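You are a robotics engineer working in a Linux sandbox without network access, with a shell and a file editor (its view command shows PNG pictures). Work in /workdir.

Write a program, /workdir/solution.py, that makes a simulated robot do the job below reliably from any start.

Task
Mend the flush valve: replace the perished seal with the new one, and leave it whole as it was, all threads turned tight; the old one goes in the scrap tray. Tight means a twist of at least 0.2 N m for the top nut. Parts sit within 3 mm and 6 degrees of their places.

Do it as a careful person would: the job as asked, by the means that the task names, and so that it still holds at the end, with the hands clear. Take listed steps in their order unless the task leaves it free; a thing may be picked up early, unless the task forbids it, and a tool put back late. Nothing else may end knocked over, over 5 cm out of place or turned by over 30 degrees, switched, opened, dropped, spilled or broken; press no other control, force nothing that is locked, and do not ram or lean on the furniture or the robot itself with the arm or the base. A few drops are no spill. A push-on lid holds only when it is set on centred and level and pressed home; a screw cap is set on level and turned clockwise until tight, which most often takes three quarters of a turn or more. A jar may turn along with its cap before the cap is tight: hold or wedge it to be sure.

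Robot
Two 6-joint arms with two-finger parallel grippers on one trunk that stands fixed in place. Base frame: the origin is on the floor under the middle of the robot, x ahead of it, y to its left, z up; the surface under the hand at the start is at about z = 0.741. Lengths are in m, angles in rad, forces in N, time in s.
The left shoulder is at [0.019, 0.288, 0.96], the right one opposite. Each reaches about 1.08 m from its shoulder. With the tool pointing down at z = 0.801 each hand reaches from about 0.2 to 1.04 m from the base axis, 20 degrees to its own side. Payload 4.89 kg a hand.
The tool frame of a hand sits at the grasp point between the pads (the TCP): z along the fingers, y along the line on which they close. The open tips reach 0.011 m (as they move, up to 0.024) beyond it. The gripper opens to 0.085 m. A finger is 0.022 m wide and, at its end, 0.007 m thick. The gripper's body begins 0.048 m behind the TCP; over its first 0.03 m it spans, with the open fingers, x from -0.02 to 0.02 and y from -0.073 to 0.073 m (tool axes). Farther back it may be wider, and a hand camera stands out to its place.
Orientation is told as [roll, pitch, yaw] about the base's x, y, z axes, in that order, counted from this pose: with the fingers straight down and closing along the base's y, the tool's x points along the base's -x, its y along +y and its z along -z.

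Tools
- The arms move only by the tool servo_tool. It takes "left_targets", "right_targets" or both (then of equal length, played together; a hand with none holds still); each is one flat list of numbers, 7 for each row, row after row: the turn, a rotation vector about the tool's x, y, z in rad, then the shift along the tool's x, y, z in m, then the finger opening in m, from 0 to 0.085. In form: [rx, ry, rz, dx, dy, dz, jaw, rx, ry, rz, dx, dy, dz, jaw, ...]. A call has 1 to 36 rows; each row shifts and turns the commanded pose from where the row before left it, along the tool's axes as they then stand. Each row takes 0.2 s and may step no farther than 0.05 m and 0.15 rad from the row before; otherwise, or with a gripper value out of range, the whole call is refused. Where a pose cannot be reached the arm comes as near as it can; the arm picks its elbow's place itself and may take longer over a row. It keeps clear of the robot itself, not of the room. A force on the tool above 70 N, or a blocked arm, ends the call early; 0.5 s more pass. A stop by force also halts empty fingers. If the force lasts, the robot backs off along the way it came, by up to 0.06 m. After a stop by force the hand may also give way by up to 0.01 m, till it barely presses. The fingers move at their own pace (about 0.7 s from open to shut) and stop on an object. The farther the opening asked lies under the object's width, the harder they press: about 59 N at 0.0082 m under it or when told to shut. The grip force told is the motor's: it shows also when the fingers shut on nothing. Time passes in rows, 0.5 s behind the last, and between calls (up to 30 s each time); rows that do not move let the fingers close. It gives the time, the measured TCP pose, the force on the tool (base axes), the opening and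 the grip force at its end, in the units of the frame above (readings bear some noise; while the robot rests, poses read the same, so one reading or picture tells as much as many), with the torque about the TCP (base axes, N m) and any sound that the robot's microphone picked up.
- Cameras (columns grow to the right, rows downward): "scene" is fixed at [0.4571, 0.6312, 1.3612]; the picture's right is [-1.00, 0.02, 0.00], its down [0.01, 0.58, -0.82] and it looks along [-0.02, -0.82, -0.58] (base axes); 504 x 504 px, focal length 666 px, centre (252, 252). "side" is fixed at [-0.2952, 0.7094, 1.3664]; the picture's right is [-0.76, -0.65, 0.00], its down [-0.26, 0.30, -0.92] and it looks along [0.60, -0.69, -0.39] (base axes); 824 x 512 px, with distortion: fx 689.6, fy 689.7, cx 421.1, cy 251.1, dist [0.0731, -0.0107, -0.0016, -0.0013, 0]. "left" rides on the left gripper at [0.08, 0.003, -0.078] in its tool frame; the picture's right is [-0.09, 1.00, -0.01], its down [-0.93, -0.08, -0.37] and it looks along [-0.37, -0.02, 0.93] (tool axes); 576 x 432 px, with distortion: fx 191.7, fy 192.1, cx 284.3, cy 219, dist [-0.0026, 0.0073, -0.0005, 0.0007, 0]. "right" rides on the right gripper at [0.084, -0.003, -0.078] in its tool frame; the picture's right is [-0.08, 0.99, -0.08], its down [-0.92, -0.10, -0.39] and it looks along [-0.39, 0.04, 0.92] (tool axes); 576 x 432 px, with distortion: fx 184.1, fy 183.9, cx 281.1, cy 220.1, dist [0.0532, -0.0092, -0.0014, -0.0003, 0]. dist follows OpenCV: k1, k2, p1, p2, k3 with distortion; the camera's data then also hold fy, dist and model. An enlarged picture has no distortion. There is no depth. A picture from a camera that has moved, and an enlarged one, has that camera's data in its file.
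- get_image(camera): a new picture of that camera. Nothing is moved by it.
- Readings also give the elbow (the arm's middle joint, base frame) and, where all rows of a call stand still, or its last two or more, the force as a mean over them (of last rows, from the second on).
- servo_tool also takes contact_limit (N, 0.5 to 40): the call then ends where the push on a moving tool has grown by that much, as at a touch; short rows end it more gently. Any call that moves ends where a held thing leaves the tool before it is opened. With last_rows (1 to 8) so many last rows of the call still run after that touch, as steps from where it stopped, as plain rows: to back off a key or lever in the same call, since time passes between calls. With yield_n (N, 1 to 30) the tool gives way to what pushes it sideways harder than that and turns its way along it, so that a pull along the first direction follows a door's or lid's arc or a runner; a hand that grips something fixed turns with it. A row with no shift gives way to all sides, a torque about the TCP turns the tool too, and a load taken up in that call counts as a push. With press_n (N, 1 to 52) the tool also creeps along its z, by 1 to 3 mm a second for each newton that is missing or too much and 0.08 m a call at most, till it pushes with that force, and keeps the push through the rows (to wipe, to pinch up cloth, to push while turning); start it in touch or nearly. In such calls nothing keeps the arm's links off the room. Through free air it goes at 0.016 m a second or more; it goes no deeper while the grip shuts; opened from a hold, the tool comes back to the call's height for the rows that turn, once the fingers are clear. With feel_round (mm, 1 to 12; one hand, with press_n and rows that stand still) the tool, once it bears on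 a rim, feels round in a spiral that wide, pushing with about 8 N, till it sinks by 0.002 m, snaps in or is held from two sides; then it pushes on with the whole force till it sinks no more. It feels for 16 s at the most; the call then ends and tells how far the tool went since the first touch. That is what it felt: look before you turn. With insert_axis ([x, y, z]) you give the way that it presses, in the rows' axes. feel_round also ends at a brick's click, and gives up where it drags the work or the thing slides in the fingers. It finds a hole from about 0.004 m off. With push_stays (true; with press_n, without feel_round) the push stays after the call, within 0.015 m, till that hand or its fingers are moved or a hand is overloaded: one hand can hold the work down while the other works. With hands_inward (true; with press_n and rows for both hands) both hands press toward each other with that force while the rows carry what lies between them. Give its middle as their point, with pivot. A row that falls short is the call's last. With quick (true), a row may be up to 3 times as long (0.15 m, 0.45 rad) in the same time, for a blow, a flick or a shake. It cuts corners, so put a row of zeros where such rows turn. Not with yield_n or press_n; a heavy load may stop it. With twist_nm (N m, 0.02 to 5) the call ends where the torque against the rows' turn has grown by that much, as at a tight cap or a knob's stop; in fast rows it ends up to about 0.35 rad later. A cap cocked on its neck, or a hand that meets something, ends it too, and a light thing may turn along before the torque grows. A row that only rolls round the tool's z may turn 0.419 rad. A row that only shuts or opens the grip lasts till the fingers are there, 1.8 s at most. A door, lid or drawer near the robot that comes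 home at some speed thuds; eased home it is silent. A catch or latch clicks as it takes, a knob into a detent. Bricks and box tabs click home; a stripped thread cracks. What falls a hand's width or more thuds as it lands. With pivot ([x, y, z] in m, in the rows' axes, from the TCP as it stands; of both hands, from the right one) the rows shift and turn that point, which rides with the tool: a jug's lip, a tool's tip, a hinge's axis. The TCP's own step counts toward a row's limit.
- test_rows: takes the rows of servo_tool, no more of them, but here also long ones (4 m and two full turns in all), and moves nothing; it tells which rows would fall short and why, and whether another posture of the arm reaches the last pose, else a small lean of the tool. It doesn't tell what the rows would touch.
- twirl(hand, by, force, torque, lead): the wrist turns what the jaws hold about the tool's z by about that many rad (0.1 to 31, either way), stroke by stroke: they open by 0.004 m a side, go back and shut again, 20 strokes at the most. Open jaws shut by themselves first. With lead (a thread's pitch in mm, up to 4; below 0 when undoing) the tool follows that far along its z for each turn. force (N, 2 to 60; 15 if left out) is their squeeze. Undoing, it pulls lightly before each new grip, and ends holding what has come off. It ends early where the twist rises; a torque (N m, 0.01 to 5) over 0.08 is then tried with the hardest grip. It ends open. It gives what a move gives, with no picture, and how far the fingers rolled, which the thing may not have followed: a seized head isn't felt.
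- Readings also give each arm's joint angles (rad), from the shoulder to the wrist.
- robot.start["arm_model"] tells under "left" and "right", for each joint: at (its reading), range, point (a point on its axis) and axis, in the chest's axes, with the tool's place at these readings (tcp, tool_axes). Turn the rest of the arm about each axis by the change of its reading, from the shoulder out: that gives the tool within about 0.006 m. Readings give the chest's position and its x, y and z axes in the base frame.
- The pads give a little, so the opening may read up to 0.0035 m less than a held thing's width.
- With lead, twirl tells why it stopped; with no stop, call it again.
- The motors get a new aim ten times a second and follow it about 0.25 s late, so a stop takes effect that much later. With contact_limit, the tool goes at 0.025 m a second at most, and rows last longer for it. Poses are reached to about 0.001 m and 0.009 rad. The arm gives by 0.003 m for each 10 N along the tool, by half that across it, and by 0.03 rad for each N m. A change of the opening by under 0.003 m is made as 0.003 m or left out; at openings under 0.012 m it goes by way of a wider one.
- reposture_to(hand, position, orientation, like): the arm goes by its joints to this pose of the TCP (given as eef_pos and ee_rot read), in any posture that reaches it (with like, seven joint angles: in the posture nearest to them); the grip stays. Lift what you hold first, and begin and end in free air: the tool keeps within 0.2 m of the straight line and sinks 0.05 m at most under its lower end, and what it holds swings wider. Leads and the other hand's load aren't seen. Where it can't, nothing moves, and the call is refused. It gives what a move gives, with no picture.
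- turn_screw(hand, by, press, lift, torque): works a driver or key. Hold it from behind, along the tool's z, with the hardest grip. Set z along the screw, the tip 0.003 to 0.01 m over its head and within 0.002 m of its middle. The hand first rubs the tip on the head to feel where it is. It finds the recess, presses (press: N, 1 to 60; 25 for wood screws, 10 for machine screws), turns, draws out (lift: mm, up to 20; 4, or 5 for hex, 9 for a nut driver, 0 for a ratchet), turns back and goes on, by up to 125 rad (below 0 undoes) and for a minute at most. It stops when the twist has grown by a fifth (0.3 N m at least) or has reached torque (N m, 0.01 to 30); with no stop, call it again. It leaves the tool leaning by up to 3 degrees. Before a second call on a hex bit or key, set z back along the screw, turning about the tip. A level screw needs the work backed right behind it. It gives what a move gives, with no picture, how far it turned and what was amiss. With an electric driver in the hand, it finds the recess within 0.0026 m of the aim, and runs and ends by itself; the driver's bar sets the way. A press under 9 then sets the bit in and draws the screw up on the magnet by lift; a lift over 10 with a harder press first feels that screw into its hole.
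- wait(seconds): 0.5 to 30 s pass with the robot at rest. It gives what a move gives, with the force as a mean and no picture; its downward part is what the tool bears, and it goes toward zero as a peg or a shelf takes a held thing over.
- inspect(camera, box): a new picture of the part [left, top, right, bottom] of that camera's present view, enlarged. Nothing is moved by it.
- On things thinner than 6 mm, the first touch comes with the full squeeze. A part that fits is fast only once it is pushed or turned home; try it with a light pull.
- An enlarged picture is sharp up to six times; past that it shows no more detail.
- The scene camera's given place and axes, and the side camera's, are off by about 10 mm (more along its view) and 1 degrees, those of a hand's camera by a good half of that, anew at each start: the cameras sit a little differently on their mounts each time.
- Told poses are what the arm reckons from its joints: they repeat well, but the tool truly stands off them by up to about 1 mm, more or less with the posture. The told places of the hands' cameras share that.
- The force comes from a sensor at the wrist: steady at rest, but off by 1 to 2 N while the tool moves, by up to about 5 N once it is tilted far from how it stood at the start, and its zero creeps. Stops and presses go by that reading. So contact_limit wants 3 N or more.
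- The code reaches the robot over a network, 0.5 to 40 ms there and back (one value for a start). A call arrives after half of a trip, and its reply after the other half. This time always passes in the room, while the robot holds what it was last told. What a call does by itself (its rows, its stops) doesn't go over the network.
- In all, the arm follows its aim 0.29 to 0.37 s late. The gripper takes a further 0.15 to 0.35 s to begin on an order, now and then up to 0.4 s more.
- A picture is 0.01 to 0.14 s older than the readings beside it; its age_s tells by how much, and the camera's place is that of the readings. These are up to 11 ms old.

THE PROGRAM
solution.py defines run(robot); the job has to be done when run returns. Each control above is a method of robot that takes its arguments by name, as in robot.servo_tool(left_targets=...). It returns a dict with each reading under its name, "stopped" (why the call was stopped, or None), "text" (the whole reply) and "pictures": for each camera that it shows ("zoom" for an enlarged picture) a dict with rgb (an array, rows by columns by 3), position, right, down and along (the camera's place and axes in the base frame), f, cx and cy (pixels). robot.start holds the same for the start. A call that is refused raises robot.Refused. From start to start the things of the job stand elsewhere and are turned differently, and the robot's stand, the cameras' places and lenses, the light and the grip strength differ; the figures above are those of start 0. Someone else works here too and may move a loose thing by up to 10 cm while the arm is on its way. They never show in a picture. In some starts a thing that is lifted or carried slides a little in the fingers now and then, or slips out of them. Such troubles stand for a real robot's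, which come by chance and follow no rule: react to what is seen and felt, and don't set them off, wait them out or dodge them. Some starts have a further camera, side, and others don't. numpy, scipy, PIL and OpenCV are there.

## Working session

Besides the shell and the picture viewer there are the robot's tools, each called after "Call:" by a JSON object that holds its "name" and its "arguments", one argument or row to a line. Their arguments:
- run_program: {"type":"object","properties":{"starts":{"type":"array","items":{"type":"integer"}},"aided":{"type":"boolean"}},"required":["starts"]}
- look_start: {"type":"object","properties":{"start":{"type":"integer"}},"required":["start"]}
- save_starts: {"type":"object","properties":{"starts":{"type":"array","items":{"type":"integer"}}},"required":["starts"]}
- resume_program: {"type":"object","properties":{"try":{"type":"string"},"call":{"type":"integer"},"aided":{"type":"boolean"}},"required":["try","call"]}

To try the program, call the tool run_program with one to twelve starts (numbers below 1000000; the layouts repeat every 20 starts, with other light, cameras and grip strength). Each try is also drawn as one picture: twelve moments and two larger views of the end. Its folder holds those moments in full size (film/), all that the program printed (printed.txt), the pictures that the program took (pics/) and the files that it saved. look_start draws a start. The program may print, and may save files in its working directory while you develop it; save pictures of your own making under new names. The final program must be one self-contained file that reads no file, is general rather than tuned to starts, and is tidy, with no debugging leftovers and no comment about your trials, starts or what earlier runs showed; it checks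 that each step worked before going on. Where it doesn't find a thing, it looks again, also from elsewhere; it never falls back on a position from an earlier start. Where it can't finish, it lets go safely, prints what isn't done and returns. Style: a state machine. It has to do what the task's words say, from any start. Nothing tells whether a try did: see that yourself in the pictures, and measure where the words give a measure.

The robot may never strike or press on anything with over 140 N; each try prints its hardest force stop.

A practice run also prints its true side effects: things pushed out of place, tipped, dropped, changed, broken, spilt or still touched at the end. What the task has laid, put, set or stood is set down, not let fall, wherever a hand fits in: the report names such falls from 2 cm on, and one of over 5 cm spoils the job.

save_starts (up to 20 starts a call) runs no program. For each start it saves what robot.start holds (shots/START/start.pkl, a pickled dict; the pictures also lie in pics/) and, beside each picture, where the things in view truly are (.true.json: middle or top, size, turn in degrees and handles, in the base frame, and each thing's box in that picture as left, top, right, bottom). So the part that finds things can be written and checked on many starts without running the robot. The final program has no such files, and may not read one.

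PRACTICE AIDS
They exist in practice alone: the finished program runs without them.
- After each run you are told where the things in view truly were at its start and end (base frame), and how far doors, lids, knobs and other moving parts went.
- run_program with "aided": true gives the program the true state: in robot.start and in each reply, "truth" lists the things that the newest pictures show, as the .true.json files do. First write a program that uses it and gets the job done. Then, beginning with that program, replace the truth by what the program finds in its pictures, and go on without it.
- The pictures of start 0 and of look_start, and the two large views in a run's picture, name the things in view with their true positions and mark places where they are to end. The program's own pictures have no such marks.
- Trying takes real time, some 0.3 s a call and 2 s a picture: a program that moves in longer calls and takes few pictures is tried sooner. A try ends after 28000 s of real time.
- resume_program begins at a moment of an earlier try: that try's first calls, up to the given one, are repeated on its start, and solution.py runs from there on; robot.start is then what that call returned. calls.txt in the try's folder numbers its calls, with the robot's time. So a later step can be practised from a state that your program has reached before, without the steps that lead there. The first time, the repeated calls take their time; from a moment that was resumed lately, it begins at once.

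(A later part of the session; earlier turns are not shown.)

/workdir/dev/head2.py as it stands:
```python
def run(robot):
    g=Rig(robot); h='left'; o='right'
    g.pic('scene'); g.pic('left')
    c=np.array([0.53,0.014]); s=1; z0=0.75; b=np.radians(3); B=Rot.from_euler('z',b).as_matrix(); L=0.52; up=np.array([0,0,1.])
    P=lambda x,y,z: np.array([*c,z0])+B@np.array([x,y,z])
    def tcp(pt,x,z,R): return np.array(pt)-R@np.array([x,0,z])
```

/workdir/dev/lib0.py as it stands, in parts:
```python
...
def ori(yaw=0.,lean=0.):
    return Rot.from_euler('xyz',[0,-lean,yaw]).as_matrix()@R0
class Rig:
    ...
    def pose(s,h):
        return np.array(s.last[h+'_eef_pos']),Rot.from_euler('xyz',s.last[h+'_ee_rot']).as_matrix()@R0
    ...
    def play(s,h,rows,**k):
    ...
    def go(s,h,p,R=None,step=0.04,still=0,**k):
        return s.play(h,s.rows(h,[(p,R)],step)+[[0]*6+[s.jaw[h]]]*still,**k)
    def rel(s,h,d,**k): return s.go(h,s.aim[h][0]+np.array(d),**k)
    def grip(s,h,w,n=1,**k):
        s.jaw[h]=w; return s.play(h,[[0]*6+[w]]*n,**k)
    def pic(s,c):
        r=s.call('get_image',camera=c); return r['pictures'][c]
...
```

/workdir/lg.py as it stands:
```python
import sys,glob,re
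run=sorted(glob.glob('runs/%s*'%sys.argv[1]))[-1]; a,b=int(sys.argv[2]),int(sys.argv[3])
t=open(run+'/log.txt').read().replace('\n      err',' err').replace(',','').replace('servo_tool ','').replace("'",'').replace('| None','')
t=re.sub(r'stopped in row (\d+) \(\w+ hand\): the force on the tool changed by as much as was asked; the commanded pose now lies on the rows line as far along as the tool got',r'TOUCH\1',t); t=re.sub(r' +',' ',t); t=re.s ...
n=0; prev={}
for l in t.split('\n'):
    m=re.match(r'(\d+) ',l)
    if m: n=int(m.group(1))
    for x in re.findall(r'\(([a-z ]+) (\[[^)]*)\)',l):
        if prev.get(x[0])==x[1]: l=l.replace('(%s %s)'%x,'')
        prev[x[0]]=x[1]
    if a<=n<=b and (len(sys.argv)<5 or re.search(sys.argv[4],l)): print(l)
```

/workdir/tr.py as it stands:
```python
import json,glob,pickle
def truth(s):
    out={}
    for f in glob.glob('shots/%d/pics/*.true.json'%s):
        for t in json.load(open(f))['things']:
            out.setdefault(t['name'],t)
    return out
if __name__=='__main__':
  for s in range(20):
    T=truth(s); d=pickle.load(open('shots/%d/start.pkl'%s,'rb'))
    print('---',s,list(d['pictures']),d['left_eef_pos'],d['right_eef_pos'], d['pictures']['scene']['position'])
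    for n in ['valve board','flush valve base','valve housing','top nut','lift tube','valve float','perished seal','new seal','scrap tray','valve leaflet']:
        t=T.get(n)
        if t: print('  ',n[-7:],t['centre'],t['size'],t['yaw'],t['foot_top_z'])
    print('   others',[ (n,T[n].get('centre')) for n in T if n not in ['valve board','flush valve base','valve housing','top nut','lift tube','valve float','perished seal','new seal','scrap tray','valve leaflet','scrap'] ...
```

```bash
cd /workdir; python3 lg.py 009 7 135 | sed 's/M[-.0-9]* //; s/ err \[[^]]*\]//'
```

```text
7 l p [.5192 .0804 .8778] F [.1 -1.9 1.9] gap .0224 .0  
8 l p [.5274 .0313 .8767] F [.7 -1.4 1.7] gap .0224 .2  
9 l p [.5274 .0313 .8767] F [.4 -1.6 2.0] gap .0077 85.9  
10 r p [.5291 .0079 .787] F [2.8 -.9 .9] gap .055 81.2  
11 l p [.5272 .0316 .8763] F [-4.5 -4.5 26.1] gap .0077 86.2  
12 r p [.5287 .0085 .8059] F [2.0 -.9 -20.4] gap .055 80.8 (d seal [.53 .014 .794] -87.0 0) (e base [.531 .014 .814] -87.0 0)
13 r p [.529 .0079 .8356] F [4.5 -1.6 -20.8] gap .055 80.7 (d seal [.53 .014 .824] -87.0 0) 
14 r p [.529 .0078 .8605] F [2.1 .5 -20.4] gap .055 81.0 (d seal [.53 .013 .848] -87.0 0) 
15 r p [.529 .0077 .8605] F [3.8 .6 -4.3] gap .055 81.0 (d seal [.53 .013 .849] -87.0 0) 
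16 l p [.5275 .0314 .8765] F [1.8 -4.1 2.1] gap .0077 86.3 (d seal [.529 .013 .849] -87.0 0) (e base [.53 .014 .814] -87.0 0)
17 l p [.5275 .0314 .8765] F [1.0 -1.3 1.7] gap .0218 .0  
18 l p [.5188 .081 .8774] F [.5 -2.4 1.6] gap .0218 .0  
19 l p [.519 .0813 .8017] F [1.3 -1.8 2.2] gap .0218 .1 (d seal [.529 .013 .848] -87.0 0) (e base [.531 .014 .814] -87.0 0)
20 l p [.5276 .0326 .8008] F [.9 -1.8 1.6] gap .0218 .1  
21 l p [.5275 .0326 .8008] F [.6 -1.2 1.4] gap .0077 86.3 (d seal [.529 .013 .849] -87.0 0) 
26 l p [.5274 .0328 .8004] F [-2.7 -2.8 27.0] gap .0077 85.6 (d seal [.529 .013 .848] -87.0 0) 
27 r p [.5286 .0074 .8604] F [4.5 3.5 -20.9] gap .055 81.0 (d seal [.529 .013 .849] -87.0 1) 
28 r p [.5285 .0071 .8699] F [4.8 2.2 -22.1] gap .055 80.3 (d seal [.529 .013 .858] -87.0 1) 
29 r p [.5297 .0074 .8848] F [5.0 2.2 -14.2] gap .055 80.9 (d seal [.53 .013 .873] -87.0 1) 
30 r p [.5286 .0066 .8999] F [1.4 -1.5 -1.0] gap .055 81.0 (d seal [.529 .012 .888] -87.0 0) 
31 r p [.5289 .0075 .91] F [1.7 -.5 -.9] gap .055 80.6 (d seal [.53 .013 .898] -87.0 0) 
32 r p [.5291 .0073 .9202] F [1.5 -.9 -1.0] gap .055 80.5 (d seal [.53 .013 .908] -87.0 0) 
33 l p [.528 .0326 .8008] F [.2 -2.1 2.2] gap .0077 85.2  (e base [.531 .013 .815] -87.0 1)
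34 l p [.528 .0326 .8008] F [.4 -1.7 2.2] gap .0218 .1  (e base [.531 .014 .814] -87.0 0)
35 l p [.5187 .0818 .8311] F [.7 -1.9 1.2] gap .0218 .0  
36 l p [.5179 .1817 .9311] F [.4 -1.8 1.5] gap .0218 .0  
37 r p [.567 -.1955 .9159] F [1.4 -1.1 -.7] gap .055 80.3 (d seal [.568 -.19 .904] -87.0 0) 
38 r p [.5671 -.1954 .7872] F [1.9 -.7 .1] gap .055 81.2 (d seal [.568 -.19 .775] -87.0 0) 
39 r p [.5673 -.1954 .7772] F [1.4 -.9 -.1] gap .055 80.7 TOUCH8 (d seal [.568 -.19 .766] -87.0 0) 
40 r p [.5674 -.1955 .7782] F [1.2 -1.4 -.4] gap .055 81.3  
41 r p [.5674 -.1955 .7783] F [1.1 -1.2 -.5] gap .0656 .1 (d seal [.568 -.19 .757] -85.0 0) 
42 r p [.567 -.1947 .9284] F [1.4 -.8 -.9] gap .0656 .1  
44 l p [.5567 .2309 .8576] F [.8 -2.2 1.6] gap .0752 .1 (w seal [.561 .224 .765] -101.0 0) 
45 l p [.5563 .23 .7768] F [.6 -1.4 2.2] gap .0752 .1  
46 l p [.5562 .2301 .777] F [.4 -1.2 2.6] gap .0557 83.7 (w seal [.562 .226 .765] -100.0 0) 
47 l p [.5558 .2296 .9078] F [.0 -1.7 .7] gap .0557 83.9 (w seal [.561 .225 .896] -100.0 0) 
48 l p [.5257 .02 .8988] F [.4 -1.8 1.7] gap .0557 84.0 (w seal [.531 .016 .887] -100.0 0) 
49 l p [.5297 .0203 .8988] F [.5 -1.4 1.1] gap .0557 83.8 (w seal [.535 .016 .887] -100.0 0) 
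50 l p [.5297 .0203 .8929] F [.6 -1.7 1.7] gap .0557 83.4 TOUCH6 (w seal [.535 .016 .881] -100.0 0) 
51 l p [.5296 .0203 .8929] F [-.3 -1.2 10.3] gap .0557 83.8  
52 l p [.5296 .0203 .8928] F [-1.1 -.8 18.5] gap .0557 84.2 (w seal [.535 .016 .881] -100.0 1) 
53 l p [.5297 .0203 .8928] F [-1.8 -.4 27.5] gap .0557 83.8  
54 l p [.528 .0174 .8993] F [.0 -1.4 1.2] gap .0557 83.2 (w seal [.533 .013 .888] -100.0 0) 
55 l p [.5279 .0174 .8922] F [-.1 -1.5 2.2] gap .0557 83.7 TOUCH7 (w seal [.533 .013 .88] -100.0 0) 
56 l p [.5279 .0173 .892] F [-3.2 .8 9.8] gap .0557 83.8  
57 l p [.5278 .0173 .8918] F [-3.9 1.7 16.1] gap .0557 83.6  
58 l p [.5275 .0175 .8914] F [-4.6 2.1 25.1] gap .0557 84.3  
59 l p [.5282 .0168 .8991] F [.5 -1.5 1.1] gap .0557 83.8 (w seal [.534 .013 .887] -100.0 0) 
60 l p [.5282 .0167 .8924] F [.3 -1.6 1.3] gap .0557 83.3 TOUCH6 (w seal [.534 .013 .88] -100.0 0) 
61 l p [.5281 .0167 .8923] F [-.6 -.7 9.6] gap .0557 83.7 (w seal [.533 .013 .88] -100.0 0) 
62 l p [.5278 .0169 .892] F [-2.9 -2.3 15.8] gap .0557 83.6  
63 l p [.5276 .0173 .8914] F [-5.9 -.2 24.8] gap .0557 83.9  
64 l p [.5272 .0174 .8988] F [-.1 -2.0 -.3] gap .0557 83.6 (w seal [.533 .013 .887] -100.0 0) (e base [.531 .014 .822] -87.0 0)
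65 l p [.5273 .0173 .8912] F [.2 -.8 1.3] gap .0557 83.8 TOUCH7 (w seal [.533 .013 .88] -100.0 0) (e base [.531 .014 .814] -87.0 0)
66 l p [.5269 .0176 .8911] F [.3 -1.5 7.7] gap .0557 83.6 (w seal [.532 .013 .879] -100.0 0) 
67 l p [.5269 .0176 .891] F [-.5 -1.0 16.6] gap .0557 83.2  
68 l p [.5268 .0176 .8909] F [-.8 -.7 25.0] gap .0557 84.4  
69 l p [.5263 .0177 .8598] F [-5.1 1.8 23.8] gap .0557 83.8 (w seal [.532 .013 .848] -100.0 0) 
70 l p [.5268 .0176 .8299] F [-6.5 .0 24.1] gap .0557 83.2 (w seal [.532 .013 .818] -100.0 0) 
71 l p [.5266 .0177 .7993] F [-6.6 -.5 24.3] gap .0557 83.9 (w seal [.532 .013 .788] -100.0 0) 
72 l p [.5267 .0177 .794] F [-6.6 -.6 23.4] gap .0557 84.1 (w seal [.532 .013 .782] -100.0 0) 
73 l p [.5268 .0178 .7895] F [-7.2 -.3 24.7] gap .0557 83.4 (w seal [.532 .013 .778] -100.0 0) 
74 l p [.5267 .0176 .7869] F [-8.0 .0 32.0] gap .0557 84.1 (w seal [.532 .013 .775] -100.0 0) 
75 l p [.5267 .0176 .7868] F [-9.4 1.0 42.9] gap .0557 83.3  
```

```bash
cd /workdir; cat dev/lib0.py dev/head2.py - > solution.py <<'E'
    L=0.58; hl=b-0.7; R=ori(hl,L); g.jaw[h]=0.044
    g.rel(h,[0,0,0.016],step=0.004); g.grip(h,0.07); g.rel(h,[0,0,0.16],step=0.02,still=2); g.aim[h]=g.pose(h)
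    hr=b+0.85
    for name,gz,zt,w,wo,lift in [('lift tube',0.023,0.008,0.01,0.045,0.138),('valve housing',0.015,0,0.062,0.085,0.138)]:
        g.pic(h); g.watch=[name,'flush valve base']; g.jaw[h]=wo
        e=tcp(g.T[name]['centre']+gz*up,0,zt,R)
        g.go(h,e+0.11*up,R); g.go(h,e,step=0.015); g.grip(h,w); g.rel(h,[0,0,lift])
        d=np.array(g.T['flush valve base']['centre'])-g.T[name]['centre']; d[2]=0; g.rel(h,d)
        d=np.array(g.T['flush valve base']['centre'])-g.T[name]['centre']; d[2]=0; g.rel(h,d)
        if name=='valve housing': g.rel(h,[0,0,-0.07],step=0.004,contact_limit=4)
        q=g.aim[h][0]
        for off in [0.004,0.003,0.002,0.001,0]:
            g.go(h,q+[off,0,0],still=1)
            r=g.rel(h,[0,0,-0.125 if name=='lift tube' else -0.07],step=0.004,contact_limit=8)
            if q[2]-r['left_eef_pos'][2]>(0.1 if name=='lift tube' else 0.055): break
        g.rel(h,[0,0,-0.005],step=0.002);g.rel(h,[0,0,0.005],step=0.002)
        g.grip(h,wo); g.rel(h,[0,0,0.12],step=0.02)
    d=c-[0.06,0.42]; mid=np.arctan2(d[1],d[0])+np.arcsin(0.133/np.linalg.norm(d))
    name='top nut'; g.watch=[name,'flush valve base']; g.jaw[h]=0.045
    e=np.array(g.T[name]['centre'])+0.018*up
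    g.go(h,e+0.17*up,ori(mid)); g.go(h,e,step=0.02); g.grip(h,0.02); g.rel(h,[0,0,0.138])
    for i in range(2):
        d=np.array(g.T['flush valve base']['centre'])-g.T[name]['centre']; d[2]=0; g.rel(h,d)
    q=g.aim[h][0]
    for off in [0.004,0.003,0.002,0.001,0]:
        g.go(h,q+[off,0,0],still=1)
        r=g.rel(h,[0,0,-0.02],step=0.002,contact_limit=5)
    g.play(h,[[0,0,-0.4,0,0,0,0.02]]*7); g.rel(h,[0,0,-0.0015])
    for k in range(10):
        r=g.play(h,[[0,0,0.4,0,0,0.0013*0.4/6.283,0.02]]*14,twist_nm=0.1)
        if r['stopped']: break
        g.grip(h,0.04); g.play(h,[[0,0,-0.4,0,0,0,0.04]]*14); g.grip(h,0.02)
    for k in range(12):
        r=g.play(h,[[0,0,0.02,0,0,0,0.02]])
        if abs(r['left_wrist_torque'][2])>0.6: break
E
```

```text
(no output)
```

Call:
{"name": "resume_program", "arguments": {
  "try": "009_start2",
  "call": 162,
  "aided": true
}}

```text
start 2: the program ran to its end; ended at 399 s after 93 calls; force stops 0; side effects: fv nut is still touched; picture: runs/010_start2/film.png
truly, at the start (base frame, m): new seal middle [0.561, 0.224, 0.765], turned -101.0 degrees; lift tube middle [0.53, 0.014, 0.812], turned -87.0 degrees; valve float middle [0.53, 0.014, 0.797], turned -87.0 degrees; valve housing middle [0.53, 0.014, 0.813], turned -87.0 degrees; top nut middle [0.53, 0.014, 0.877], turned -4.0 degrees; perished seal middle [0.53, 0.014, 0.775], turned -87.0 degrees; scrap top [0.568, -0.19, 0.754], turned 175.0 degrees; valve leaflet middle [0.77, 0.024, 0.87], turned -92.0 degrees; flush valve base middle [0.53, 0.014, 0.814], turned -87.0 degrees; scrap tray middle [0.568, -0.19, 0.762], turned 175.0 degrees; yellow t-shirt middle [0.689, 0.457, 0.765], its own corners (two of the hem, then the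 upper outer ends) [[0.626, 0.472, 0.739], [0.658, 0.386, 0.739], [0.69, 0.36, 0.738], [0.641, 0.537, 0.738]], the middle of its top edge [0.79, 0.441, 0.739], 20% lying open; valve board middle [0.491, 0.012, 0.75], turned -87.0 degrees
truly, at the end (base frame, m): new seal middle [0.531, 0.014, 0.775], turned -101.0 degrees; lift tube middle [0.531, 0.014, 0.812], turned -86.0 degrees; valve float middle [0.532, 0.014, 0.797], turned -86.0 degrees; valve housing middle [0.531, 0.015, 0.813], turned -89.0 degrees; top nut middle [0.531, 0.014, 0.877], turned 18.0 degrees; perished seal middle [0.568, -0.19, 0.757], turned -85.0 degrees; scrap top [0.568, -0.191, 0.754], turned 175.0 degrees; flush valve base middle [0.531, 0.014, 0.814], turned -88.0 degrees; valve board middle [0.491, 0.012, 0.75], turned -87.0 degrees; scrap tray middle [0.568, -0.191, 0.762], turned 175.0 degrees; valve leaflet middle [0.77, 0.024, 0.87], turned -92.0 degrees; fire extinguisher middle [0.736, -0.53, 0.905], turned -177.0 degrees
```

```bash
cd /workdir; python3 lg.py 010 9 135 | sed 's/ err \[[^]]*\]//; s/gap .*[0-9] \(TOUCH\|(\|stopped\)/\1/' | grep -v 'gap .0[34][09]. .[0-9] *$'
```

```text
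9 l p [.3893 .1601 .814] F [.4 -1.8 1.9] M0.11 gap .0221 86.0  
10 l p [.3894 .1595 .9514] F [-.1 -1.6 1.0] M0.1 (t tube [.392 .157 .922] -87.0 0) 
11 l p [.528 .0162 .9513] F [-.2 -1.2 1.4] M0.09 (t tube [.531 .014 .922] -87.0 0) 
12 l p [.5281 .0166 .9512] F [.5 -1.5 1.6] M0.08 gap .0221 85.3  
13 l p [.5321 .0163 .9512] F [-.1 -1.4 1.8] M0.11 (t tube [.535 .014 .922] -87.0 0) 
14 l p [.5324 .0164 .9417] F [1.2 -2.1 1.6] M0.08 (t tube [.535 .014 .912] -87.0 0) 
15 l p [.5307 .0165 .952] F [.7 -1.9 1.0] M0.08 (t tube [.534 .014 .922] -87.0 0) 
16 l p [.5301 .0162 .9403] F [-.5 -2.1 1.7] M0.11 (t tube [.533 .013 .911] -87.0 0) 
17 l p [.5295 .0169 .9507] F [.5 -1.6 1.5] M0.07 (t tube [.532 .014 .921] -87.0 0) 
18 l p [.5294 .0159 .8421] F [-3.6 -2.0 3.0] M0.06 (t tube [.532 .014 .813] -87.0 0) (e base [.532 .014 .815] -87.0 0)
19 l p [.529 .0158 .8417] F [-8.1 .7 13.4] M0.05 (t tube [.532 .014 .812] -87.0 0) (e base [.531 .014 .814] -87.0 0)
20 l p [.5296 .0157 .8421] F [-4.6 -.2 3.7] M0.03 (t tube [.533 .014 .813] -87.0 0) (e base [.532 .014 .815] -87.0 0)
21 l p [.5294 .0158 .8421] F [.3 -1.1 2.3] M0.06 (t tube [.532 .014 .812] -84.0 0) (e base [.531 .014 .814] -87.0 0)
22 l p [.5303 .0167 .9624] F [.0 -1.6 1.0] M0.1 gap .0451 .0  
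24 l p [.4006 .0084 .9292] F [.3 -2.1 1.6] M0.11 (ousing [.4 .008 .805] -87.0 0) 
25 l p [.402 .0081 .8198] F [.5 -2.1 2.1] M0.1 gap .0851 .0  
26 l p [.4019 .0081 .8201] F [.1 -1.8 3.1] M0.11 (ousing [.401 .009 .805] -87.0 0) 
27 l p [.4015 .0085 .9579] F [.7 -1.8 .4] M0.07 (ousing [.4 .009 .943] -87.0 0) 
28 l p [.5323 .0135 .9592] F [-.5 -1.2 1.2] M0.11 (ousing [.531 .014 .944] -87.0 0) 
29 l p [.5325 .0137 .9587] F [-.1 -1.3 .8] M0.08 gap .0736 83.9  
30 l p [.5334 .013 .888] F [.3 -1.5 1.5] M0.1 (ousing [.532 .014 .873] -87.0 0) 
31 l p [.537 .0127 .8881] F [-.1 -1.7 1.4] M0.11 (ousing [.536 .013 .873] -87.0 0) 
32 l p [.5384 .012 .8559] F [.4 -1.8 3.0] M0.09 (ousing [.537 .013 .841] -87.0 0) 
33 l p [.5328 .0134 .8877] F [.6 -1.3 .7] M0.05 (ousing [.531 .014 .873] -87.0 0) 
34 l p [.5335 .013 .8414] F [.1 -1.8 .4] M0.06 (ousing [.532 .014 .827] -87.0 0) 
35 l p [.5328 .0135 .889] F [.5 -1.8 .6] M0.09 (ousing [.531 .014 .874] -87.0 0) 
36 l p [.5335 .0127 .8421] F [.1 -2.1 2.2] M0.13 (ousing [.532 .014 .827] -87.0 0) 
37 l p [.5307 .0134 .8879] F [.8 -1.5 .5] M0.06 (ousing [.53 .014 .873] -87.0 0) 
38 l p [.5312 .0139 .8278] F [.6 -1.4 1.6] M0.08 (ousing [.53 .015 .813] -87.0 0) (e base [.53 .015 .814] -87.0 0)
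39 l p [.5313 .0138 .8277] F [-.4 -1.0 12.6] M0.1 gap .0736 84.3  
40 l p [.5313 .0138 .8278] F [.4 -1.6 1.7] M0.1 gap .0736 83.5  
41 l p [.5312 .0139 .8278] F [.4 -1.4 1.3] M0.09 gap .0851 .0  (e base [.53 .014 .814] -87.0 0)
42 l p [.5302 .0144 .9477] F [.4 -2.1 1.0] M0.11 gap .0851 .1  
43 l p [.5238 .1197 .9475] F [.2 -1.0 .1] M-.01 (op nut [.525 .119 .759] -40.0 0) 
44 l p [.5249 .1192 .7765] F [.7 -.6 .4] M0.0 gap .0451 .1  
45 l p [.525 .1192 .7767] F [.8 -.5 .2] M-.01 gap .0291 84.8  
46 l p [.5243 .1193 .9155] F [.4 -.5 -.4] M-.01 (op nut [.524 .119 .898] -40.0 0) 
47 l p [.5301 .0148 .915] F [.7 -.5 -.6] M-.01 (op nut [.53 .014 .897] -40.0 0) 
48 l p [.53 .0141 .9148] F [.0 -.7 -.2] M0.0 gap .0291 85.1  
49 l p [.5346 .015 .9149] F [.0 -.4 -.1] M-.01 (op nut [.535 .015 .897] -40.0 0) 
50 l p [.5345 .0149 .9047] F [.5 -.5 1.3] M0.0 (op nut [.534 .015 .887] -40.0 0) 
51 l p [.5336 .014 .9154] F [.4 -.4 -.5] M-.02 (op nut [.534 .014 .898] -40.0 0) 
52 l p [.534 .0137 .9048] F [.6 -1.1 .6] M0.01 (op nut [.534 .014 .887] -40.0 0) 
53 l p [.5326 .0135 .9154] F [.0 -.9 -.6] M-.01 (op nut [.533 .013 .898] -40.0 0) 
54 l p [.5326 .0136 .9046] F [.7 -.7 1.0] M0.0 (op nut [.533 .013 .887] -40.0 0) 
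55 l p [.5317 .0142 .915] F [.3 -.9 .0] M-.01 (op nut [.532 .014 .897] -40.0 0) 
56 l p [.5318 .0139 .9041] F [.2 -.6 1.6] M-.01 (op nut [.532 .014 .887] -40.0 0) 
57 l p [.531 .0145 .9151] F [.6 -.9 -.2] M-.01 (op nut [.531 .014 .898] -40.0 0) 
58 l p [.5314 .0143 .9036] F [.2 -.4 .6] M0.0 (op nut [.532 .014 .886] -40.0 0) 
59 l p [.5313 .0145 .9033] F [.4 -.6 .5] M0.0 (op nut [.531 .015 .886] 120.0 0) 
60 l p [.5314 .0143 .9022] F [-.1 -.2 .3] M0.0 (op nut [.531 .015 .885] 121.0 0) (e base [.531 .014 .814] -87.0 0)
61 l p [.5312 .0142 .9] F [-1.1 -1.7 -.2] M0.0 (op nut [.531 .014 .882] 160.0 0) (e base [.531 .014 .814] -88.0 0)
62 l p [.5314 .0141 .9003] F [.6 -.4 .1] M-.01 gap .04 .3  
63 l p [.5317 .0142 .9003] F [.5 -1.0 .0] M-.01 gap .04 .0  
64 l p [.5314 .0138 .9004] F [-.4 -1.1 -.1] M0.02 gap .0301 73.6  
65 l p [.5312 .014 .8992] F [-.7 -1.0 .5] M0.01 (op nut [.531 .014 .881] -161.0 0) 
68 l p [.5312 .0138 .8995] F [-.9 -1.9 .2] M0.0 gap .0294 75.4  
69 l p [.5314 .014 .8985] F [.2 -1.0 3.0] M0.03 (op nut [.531 .014 .88] -122.0 0) 
70 l p [.5316 .014 .8974] F [.4 -.9 .3] M0.0 (op nut [.531 .014 .88] -123.0 0) 
72 l p [.5317 .0139 .8979] F [.5 -.2 .2] M0.01 gap .0288 84.1  
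73 l p [.5314 .0144 .8967] F [.1 -1.5 .4] M-.01 (op nut [.531 .015 .879] -84.0 0) 
74 l p [.5315 .0144 .8967] F [.3 -.8 .5] M0.01 (op nut [.531 .014 .879] -84.0 0) 
76 l p [.5315 .014 .8963] F [-.5 -1.2 .4] M0.01 gap .0294 73.9  
77 l p [.5313 .0141 .8952] F [.2 -.5 .4] M-.01 (op nut [.531 .014 .878] -45.0 0) 
80 l p [.5313 .0141 .895] F [.0 -.9 .7] M0.01 gap .0301 69.9  
81 l p [.5313 .0148 .8939] F [.4 -.2 .2] M-.16 (left hand): the torque grew by the amount asked; the commanded pose is now the measured one (op nut [.531 .014 .877] 31.0 0) (e base [.531 .014 .814] -86.0 0)
82 l p [.5314 .0148 .8939] F [.3 -.9 -.2] M0.03 (op nut [.531 .014 .877] 30.0 0) (e base [.531 .014 .814] -87.0 0)
83 l p [.5314 .0148 .8939] F [.7 -1.4 .6] M0.06 (op nut [.531 .014 .877] 29.0 0) (e base [.531 .014 .814] -88.0 0)
84 l p [.5313 .0148 .8939] F [.9 -.9 .3] M0.17 (op nut [.531 .014 .877] 28.0 0) 
85 l p [.5314 .0147 .8939] F [.1 -1.1 .4] M0.18 (op nut [.531 .014 .877] 27.0 0) 
86 l p [.5314 .0147 .8939] F [.5 -.8 .5] M0.23 (op nut [.531 .014 .877] 26.0 0) 
87 l p [.5314 .0147 .8939] F [.3 -1.1 -.1] M0.23 (op nut [.531 .014 .877] 25.0 0) 
88 l p [.5314 .0147 .8939] F [.6 -1.0 .2] M0.27 (op nut [.531 .014 .877] 24.0 0) 
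89 l p [.5314 .0147 .8939] F [.8 -.4 .1] M0.27 (op nut [.531 .014 .877] 23.0 0) 
90 l p [.5314 .0147 .8939] F [.4 -.6 -.1] M0.31 (op nut [.531 .014 .877] 22.0 0) 
91 l p [.5314 .0147 .8939] F [-.2 -1.0 .4] M0.34 (op nut [.531 .014 .877] 21.0 0) 
92 l p [.5314 .0147 .8939] F [.1 -1.5 .5] M0.34 (op nut [.531 .014 .877] 20.0 0) 
93 l p [.5314 .0147 .8939] F [.6 -1.0 .4] M0.36 (op nut [.531 .014 .877] 18.0 0) 
```

Call:
{"name": "save_starts", "arguments": {
  "starts": [20,21,22,23,24,25,26,27,28,29,30,31,32,33,34,35,36,37,38,39]
}}

```text
shots/20: start.pkl, pics/000_scene.true.json, pics/000_right.true.json, pics/000_left.true.json, pics/000_side.true.json
shots/21: start.pkl, pics/000_scene.true.json, pics/000_right.true.json, pics/000_left.true.json, pics/000_side.true.json
shots/22: start.pkl, pics/000_scene.true.json, pics/000_right.true.json, pics/000_left.true.json, pics/000_side.true.json
shots/23: start.pkl, pics/000_scene.true.json, pics/000_right.true.json, pics/000_left.true.json, pics/000_side.true.json
shots/24: start.pkl, pics/000_scene.true.json, pics/000_right.true.json, pics/000_left.true.json, pics/000_side.true.json
shots/25: start.pkl, pics/000_scene.true.json, pics/000_right.true.json, pics/000_left.true.json, pics/000_side.true.json
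shots/26: start.pkl, pics/000_scene.true.json, pics/000_right.true.json, pics/000_left.true.json, pics/000_side.true.json
shots/27: start.pkl, pics/000_scene.true.json, pics/000_right.true.json, pics/000_left.true.json, pics/000_side.true.json
shots/28: start.pkl, pics/000_scene.true.json, pics/000_right.true.json, pics/000_left.true.json, pics/000_side.true.json
shots/29: start.pkl, pics/000_scene.true.json, pics/000_right.true.json, pics/000_left.true.json, pics/000_side.true.json
shots/30: start.pkl, pics/000_scene.true.json, pics/000_right.true.json, pics/000_left.true.json, pics/000_side.true.json
shots/31: start.pkl, pics/000_scene.true.json, pics/000_right.true.json, pics/000_left.true.json, pics/000_side.true.json
shots/32: start.pkl, pics/000_scene.true.json, pics/000_right.true.json, pics/000_left.true.json, pics/000_side.true.json
shots/33: start.pkl, pics/000_scene.true.json, pics/000_right.true.json, pics/000_left.true.json, pics/000_side.true.json
shots/34: start.pkl, pics/000_scene.true.json, pics/000_right.true.json, pics/000_left.true.json, pics/000_side.true.json
shots/35: start.pkl, pics/000_scene.true.json, pics/000_right.true.json, pics/000_left.true.json, pics/000_side.true.json
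shots/36: start.pkl, pics/000_scene.true.json, pics/000_right.true.json, pics/000_left.true.json, pics/000_side.true.json
shots/37: start.pkl, pics/000_scene.true.json, pics/000_right.true.json, pics/000_left.true.json, pics/000_side.true.json
shots/38: start.pkl, pics/000_scene.true.json, pics/000_right.true.json, pics/000_left.true.json, pics/000_side.true.json
shots/39: start.pkl, pics/000_scene.true.json, pics/000_right.true.json, pics/000_left.true.json, pics/000_side.true.json
```

```bash
cd /workdir
python3 - <<'E'
from tr import *
import numpy as np,cv2
for s in range(40):
    d=pickle.load(open('shots/%d/start.pkl'%s,'rb')); T=truth(s); out=[]
    for cam in ['left']:
        v=d['pictures'][cam]; th={t['name']:t for t in json.load(open('shots/%d/pics/000_%s.true.json'%(s,cam)))['things']}
        A=np.array([v['right'],v['down'],v['along']])
        def pr(P):
            x=A@(np.array(P)-v['position']); return cv2.projectPoints(x[None],np.zeros(3),np.zeros(3),np.array([[v['f'],0,v['cx']],[0,v['fy'],v['cy']],[0,0,1]]),v['dist'])[0].ravel()
        b=th.get('top nut',{}).get('box')
        if not b: continue
        off=np.array([b[0]+b[2],b[1]+b[3]])/2-pr(T['top nut']['centre'])
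        def col(P):
            u=np.round(pr(P)+off).astype(int); 
            p=v['rgb'][max(0,u[1]-1):u[1]+2,max(0,u[0]-1):u[0]+2].reshape(-1,3)
            return np.median(p,0).astype(int).tolist() if len(p) else None
        c=np.array(T['valve housing']['centre']); w=v['position']-c; w[2]=0; w/=np.linalg.norm(w)
        print(s,col(T['top nut']['centre']),col(c+0.034*w+[0,0,0.02]),col(np.array(T['new seal']['centre'])+[0.015,0,0.003]),col(c+[-0.08,0.1,-0.06]),col(c+[-0.03,0.36,-0.07]),sep='')
E
```

```text
0[164, 58, 37][59, 53, 36][39, 59, 94][124, 96, 56][69, 84, 71]
2[185, 42, 38][57, 45, 38][35, 61, 91][139, 95, 50][79, 89, 83]
3[123, 30, 14][35, 28, 17][28, 18, 9][95, 62, 22][74, 86, 70]
4[168, 41, 53][59, 49, 44][28, 46, 76][134, 97, 60][64, 76, 65]
5[147, 44, 45][61, 59, 47][30, 60, 101][102, 80, 53][61, 81, 68]
6[115, 33, 21][47, 43, 24][22, 47, 68][100, 72, 24][77, 96, 70]
7[136, 46, 42][60, 59, 48][19, 36, 56][96, 72, 36][70, 85, 67]
8[140, 47, 31][58, 44, 31][31, 51, 78][122, 82, 50][60, 76, 62]
9[122, 36, 14][62, 55, 48][28, 40, 70][92, 60, 42][50, 56, 46]
10[25, 10, 4][71, 61, 52][41, 66, 93][120, 76, 40][40, 46, 36]
11[140, 44, 19][61, 56, 41][25, 47, 84][124, 88, 52][74, 94, 75]
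12[134, 36, 47][71, 67, 60][29, 60, 99][109, 76, 47][62, 77, 69]
13[164, 43, 34][60, 50, 43][52, 71, 115][128, 83, 47][45, 47, 34]
14[121, 37, 39][54, 45, 33][31, 45, 69][79, 53, 32][59, 71, 62]
15[162, 38, 33][94, 69, 62][32, 48, 84][146, 98, 64][76, 79, 72]
16[191, 58, 59][59, 56, 44][36, 66, 84][107, 86, 48][99, 127, 99]
17[153, 53, 38][77, 65, 54][40, 64, 90][140, 103, 65][97, 100, 86]
19[189, 60, 33][76, 72, 54][43, 70, 98][164, 116, 70][84, 103, 80]
20[119, 45, 28][31, 23, 10][29, 50, 76][116, 89, 47][52, 68, 51]
22[155, 41, 64][62, 60, 57][31, 49, 73][100, 72, 49][55, 73, 68]
23[105, 33, 20][42, 37, 26][29, 56, 84][78, 53, 23][59, 76, 62]
24[167, 52, 70][57, 58, 50][29, 71, 120][132, 103, 54][59, 80, 69]
25[104, 20, 20][41, 35, 26][22, 10, 3][83, 56, 33][46, 53, 45]
26[161, 47, 21][59, 50, 38][42, 57, 90][125, 85, 49][95, 110, 103]
27[141, 44, 23][69, 64, 54][22, 38, 55][87, 59, 35][79, 100, 81]
28[169, 67, 35][63, 55, 42][31, 64, 91][165, 109, 60][89, 111, 88]
29[173, 44, 50][85, 70, 61][38, 51, 78][133, 84, 62][74, 83, 67]
31[143, 48, 38][72, 62, 52][39, 54, 96][135, 89, 47][82, 91, 85]
32[102, 25, 23][69, 53, 43][50, 54, 93][116, 69, 42][90, 98, 81]
33[142, 44, 35][67, 61, 54][34, 55, 106][102, 73, 37][46, 51, 41]
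34[105, 24, 16][42, 36, 27][21, 42, 65][100, 70, 37][66, 76, 68]
35[138, 47, 37][68, 57, 49][27, 46, 69][116, 82, 54][64, 76, 70]
36[121, 34, 31][51, 49, 37][30, 53, 84][111, 80, 56][63, 77, 67]
37[186, 57, 16][62, 54, 42][32, 54, 90][144, 101, 68][75, 85, 79]
38[143, 24, 18][54, 45, 30][31, 41, 60][107, 69, 30][92, 111, 91]
39[122, 45, 31][47, 40, 29][25, 49, 74][103, 79, 46][58, 70, 60]
```

```bash
cd /workdir; python3 - <<'E'
from tr import *
import numpy as np
rows={}
for s in range(40):
    T=truth(s)
    if 'valve board' not in T or 'flush valve base' not in T: continue
    k=(T['valve board']['size'][0]+T['valve board']['size'][1])/0.85
    rows.setdefault('scale',[]).append(k/1000)
    z0=np.mean([T['flush valve base']['foot_top_z'][0],T['flush valve base']['centre'][2]-0.0618*k,T['flush valve base']['foot_top_z'][1]-0.1236*k])
    rows.setdefault('z0',[]).append(z0)
    for n in ['valve board','flush valve base','valve housing','top nut','lift tube','valve float','perished seal','new seal','scrap tray']:
        if n in T:
            t=T[n]
            for key,val in [('w',t['size'][0]),('h',t['size'][2]),('foot',t['foot_top_z'][0]-z0),('top',t['foot_top_z'][1]-z0)]:
                rows.setdefault(n+' '+key,[]).append(val/k)
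for k,v in rows.items(): v=np.array(v)*1000; print(k,'%.2f sd %.2f [%.3f %.3f]'%(v.mean(),v.std(),v.min(),v.max()))
print([truth(s)['valve housing']['centre'] for s in (1,21,12,32,8,28)],[truth(s)['valve housing']['size'] for s in (1,21,12,32,8,28)])
E
```

```text
scale 1.00 sd 0.03 [0.956 1.034]
z0 752.11 sd 5.56 [743.237 759.569]
valve board w 560.21 sd 0.21 [559.874 560.535]
valve board h 24.12 sd 0.26 [23.640 24.566]
valve board foot -12.63 sd 0.35 [-13.363 -12.187]
valve board top 11.52 sd 0.28 [11.014 11.990]
flush valve base w 86.94 sd 0.29 [86.457 87.364]
flush valve base h 123.70 sd 0.32 [123.203 124.110]
flush valve base foot 0.05 sd 0.20 [-0.244 0.446]
flush valve base top 123.58 sd 0.22 [123.052 123.854]
valve housing w 71.58 sd 0.28 [71.000 71.968]
valve housing h 106.11 sd 0.31 [105.597 106.509]
valve housing foot 7.64 sd 0.28 [7.058 8.109]
valve housing top 113.82 sd 0.29 [113.226 114.218]
top nut w 28.97 sd 0.21 [28.497 29.274]
top nut h 17.46 sd 0.23 [16.920 17.774]
top nut foot 114.69 sd 0.90 [113.410 116.174]
top nut top 132.15 sd 0.85 [130.477 133.534]
lift tube w 42.52 sd 0.27 [42.000 42.960]
lift tube h 65.84 sd 0.24 [65.225 66.180]
lift tube foot 27.05 sd 0.27 [26.505 27.515]
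lift tube top 92.73 sd 0.30 [92.169 93.245]
valve float w 48.30 sd 0.27 [47.800 48.770]
valve float h 28.97 sd 0.21 [28.497 29.274]
valve float foot 30.89 sd 0.33 [30.280 31.467]
valve float top 59.83 sd 0.27 [59.375 60.421]
perished seal w 54.12 sd 0.21 [53.747 54.474]
perished seal h 6.02 sd 0.18 [5.802 6.273]
perished seal foot 21.22 sd 0.31 [20.676 21.768]
perished seal top 27.04 sd 0.27 [26.505 27.515]
new seal w 54.12 sd 0.21 [53.747 54.474]
new seal h 6.02 sd 0.18 [5.802 6.273]
new seal foot 11.52 sd 0.28 [11.014 11.990]
new seal top 17.34 sd 0.33 [16.771 17.889]
scrap tray w 108.50 sd 4.54 [98.860 120.985]
scrap tray h 24.99 sd 1.18 [23.208 27.751]
scrap tray foot 0.05 sd 0.20 [-0.244 0.446]
scrap tray top 24.93 sd 1.18 [22.983 27.882]
[[0.824, -0.005, 0.816], [0.824, -0.005, 0.816], [0.849, 0.028, 0.803], [0.849, 0.028, 0.803], [0.425, -0.084, 0.815], [0.425, -0.084, 0.815]] [[0.072, 0.072, 0.107], [0.072, 0.072, 0.107], [0.069, 0.069, 0.103], [0.069, 0.069, 0.103], [0.069, 0.069, 0.102], [0.069, 0.069, 0.102]]
```

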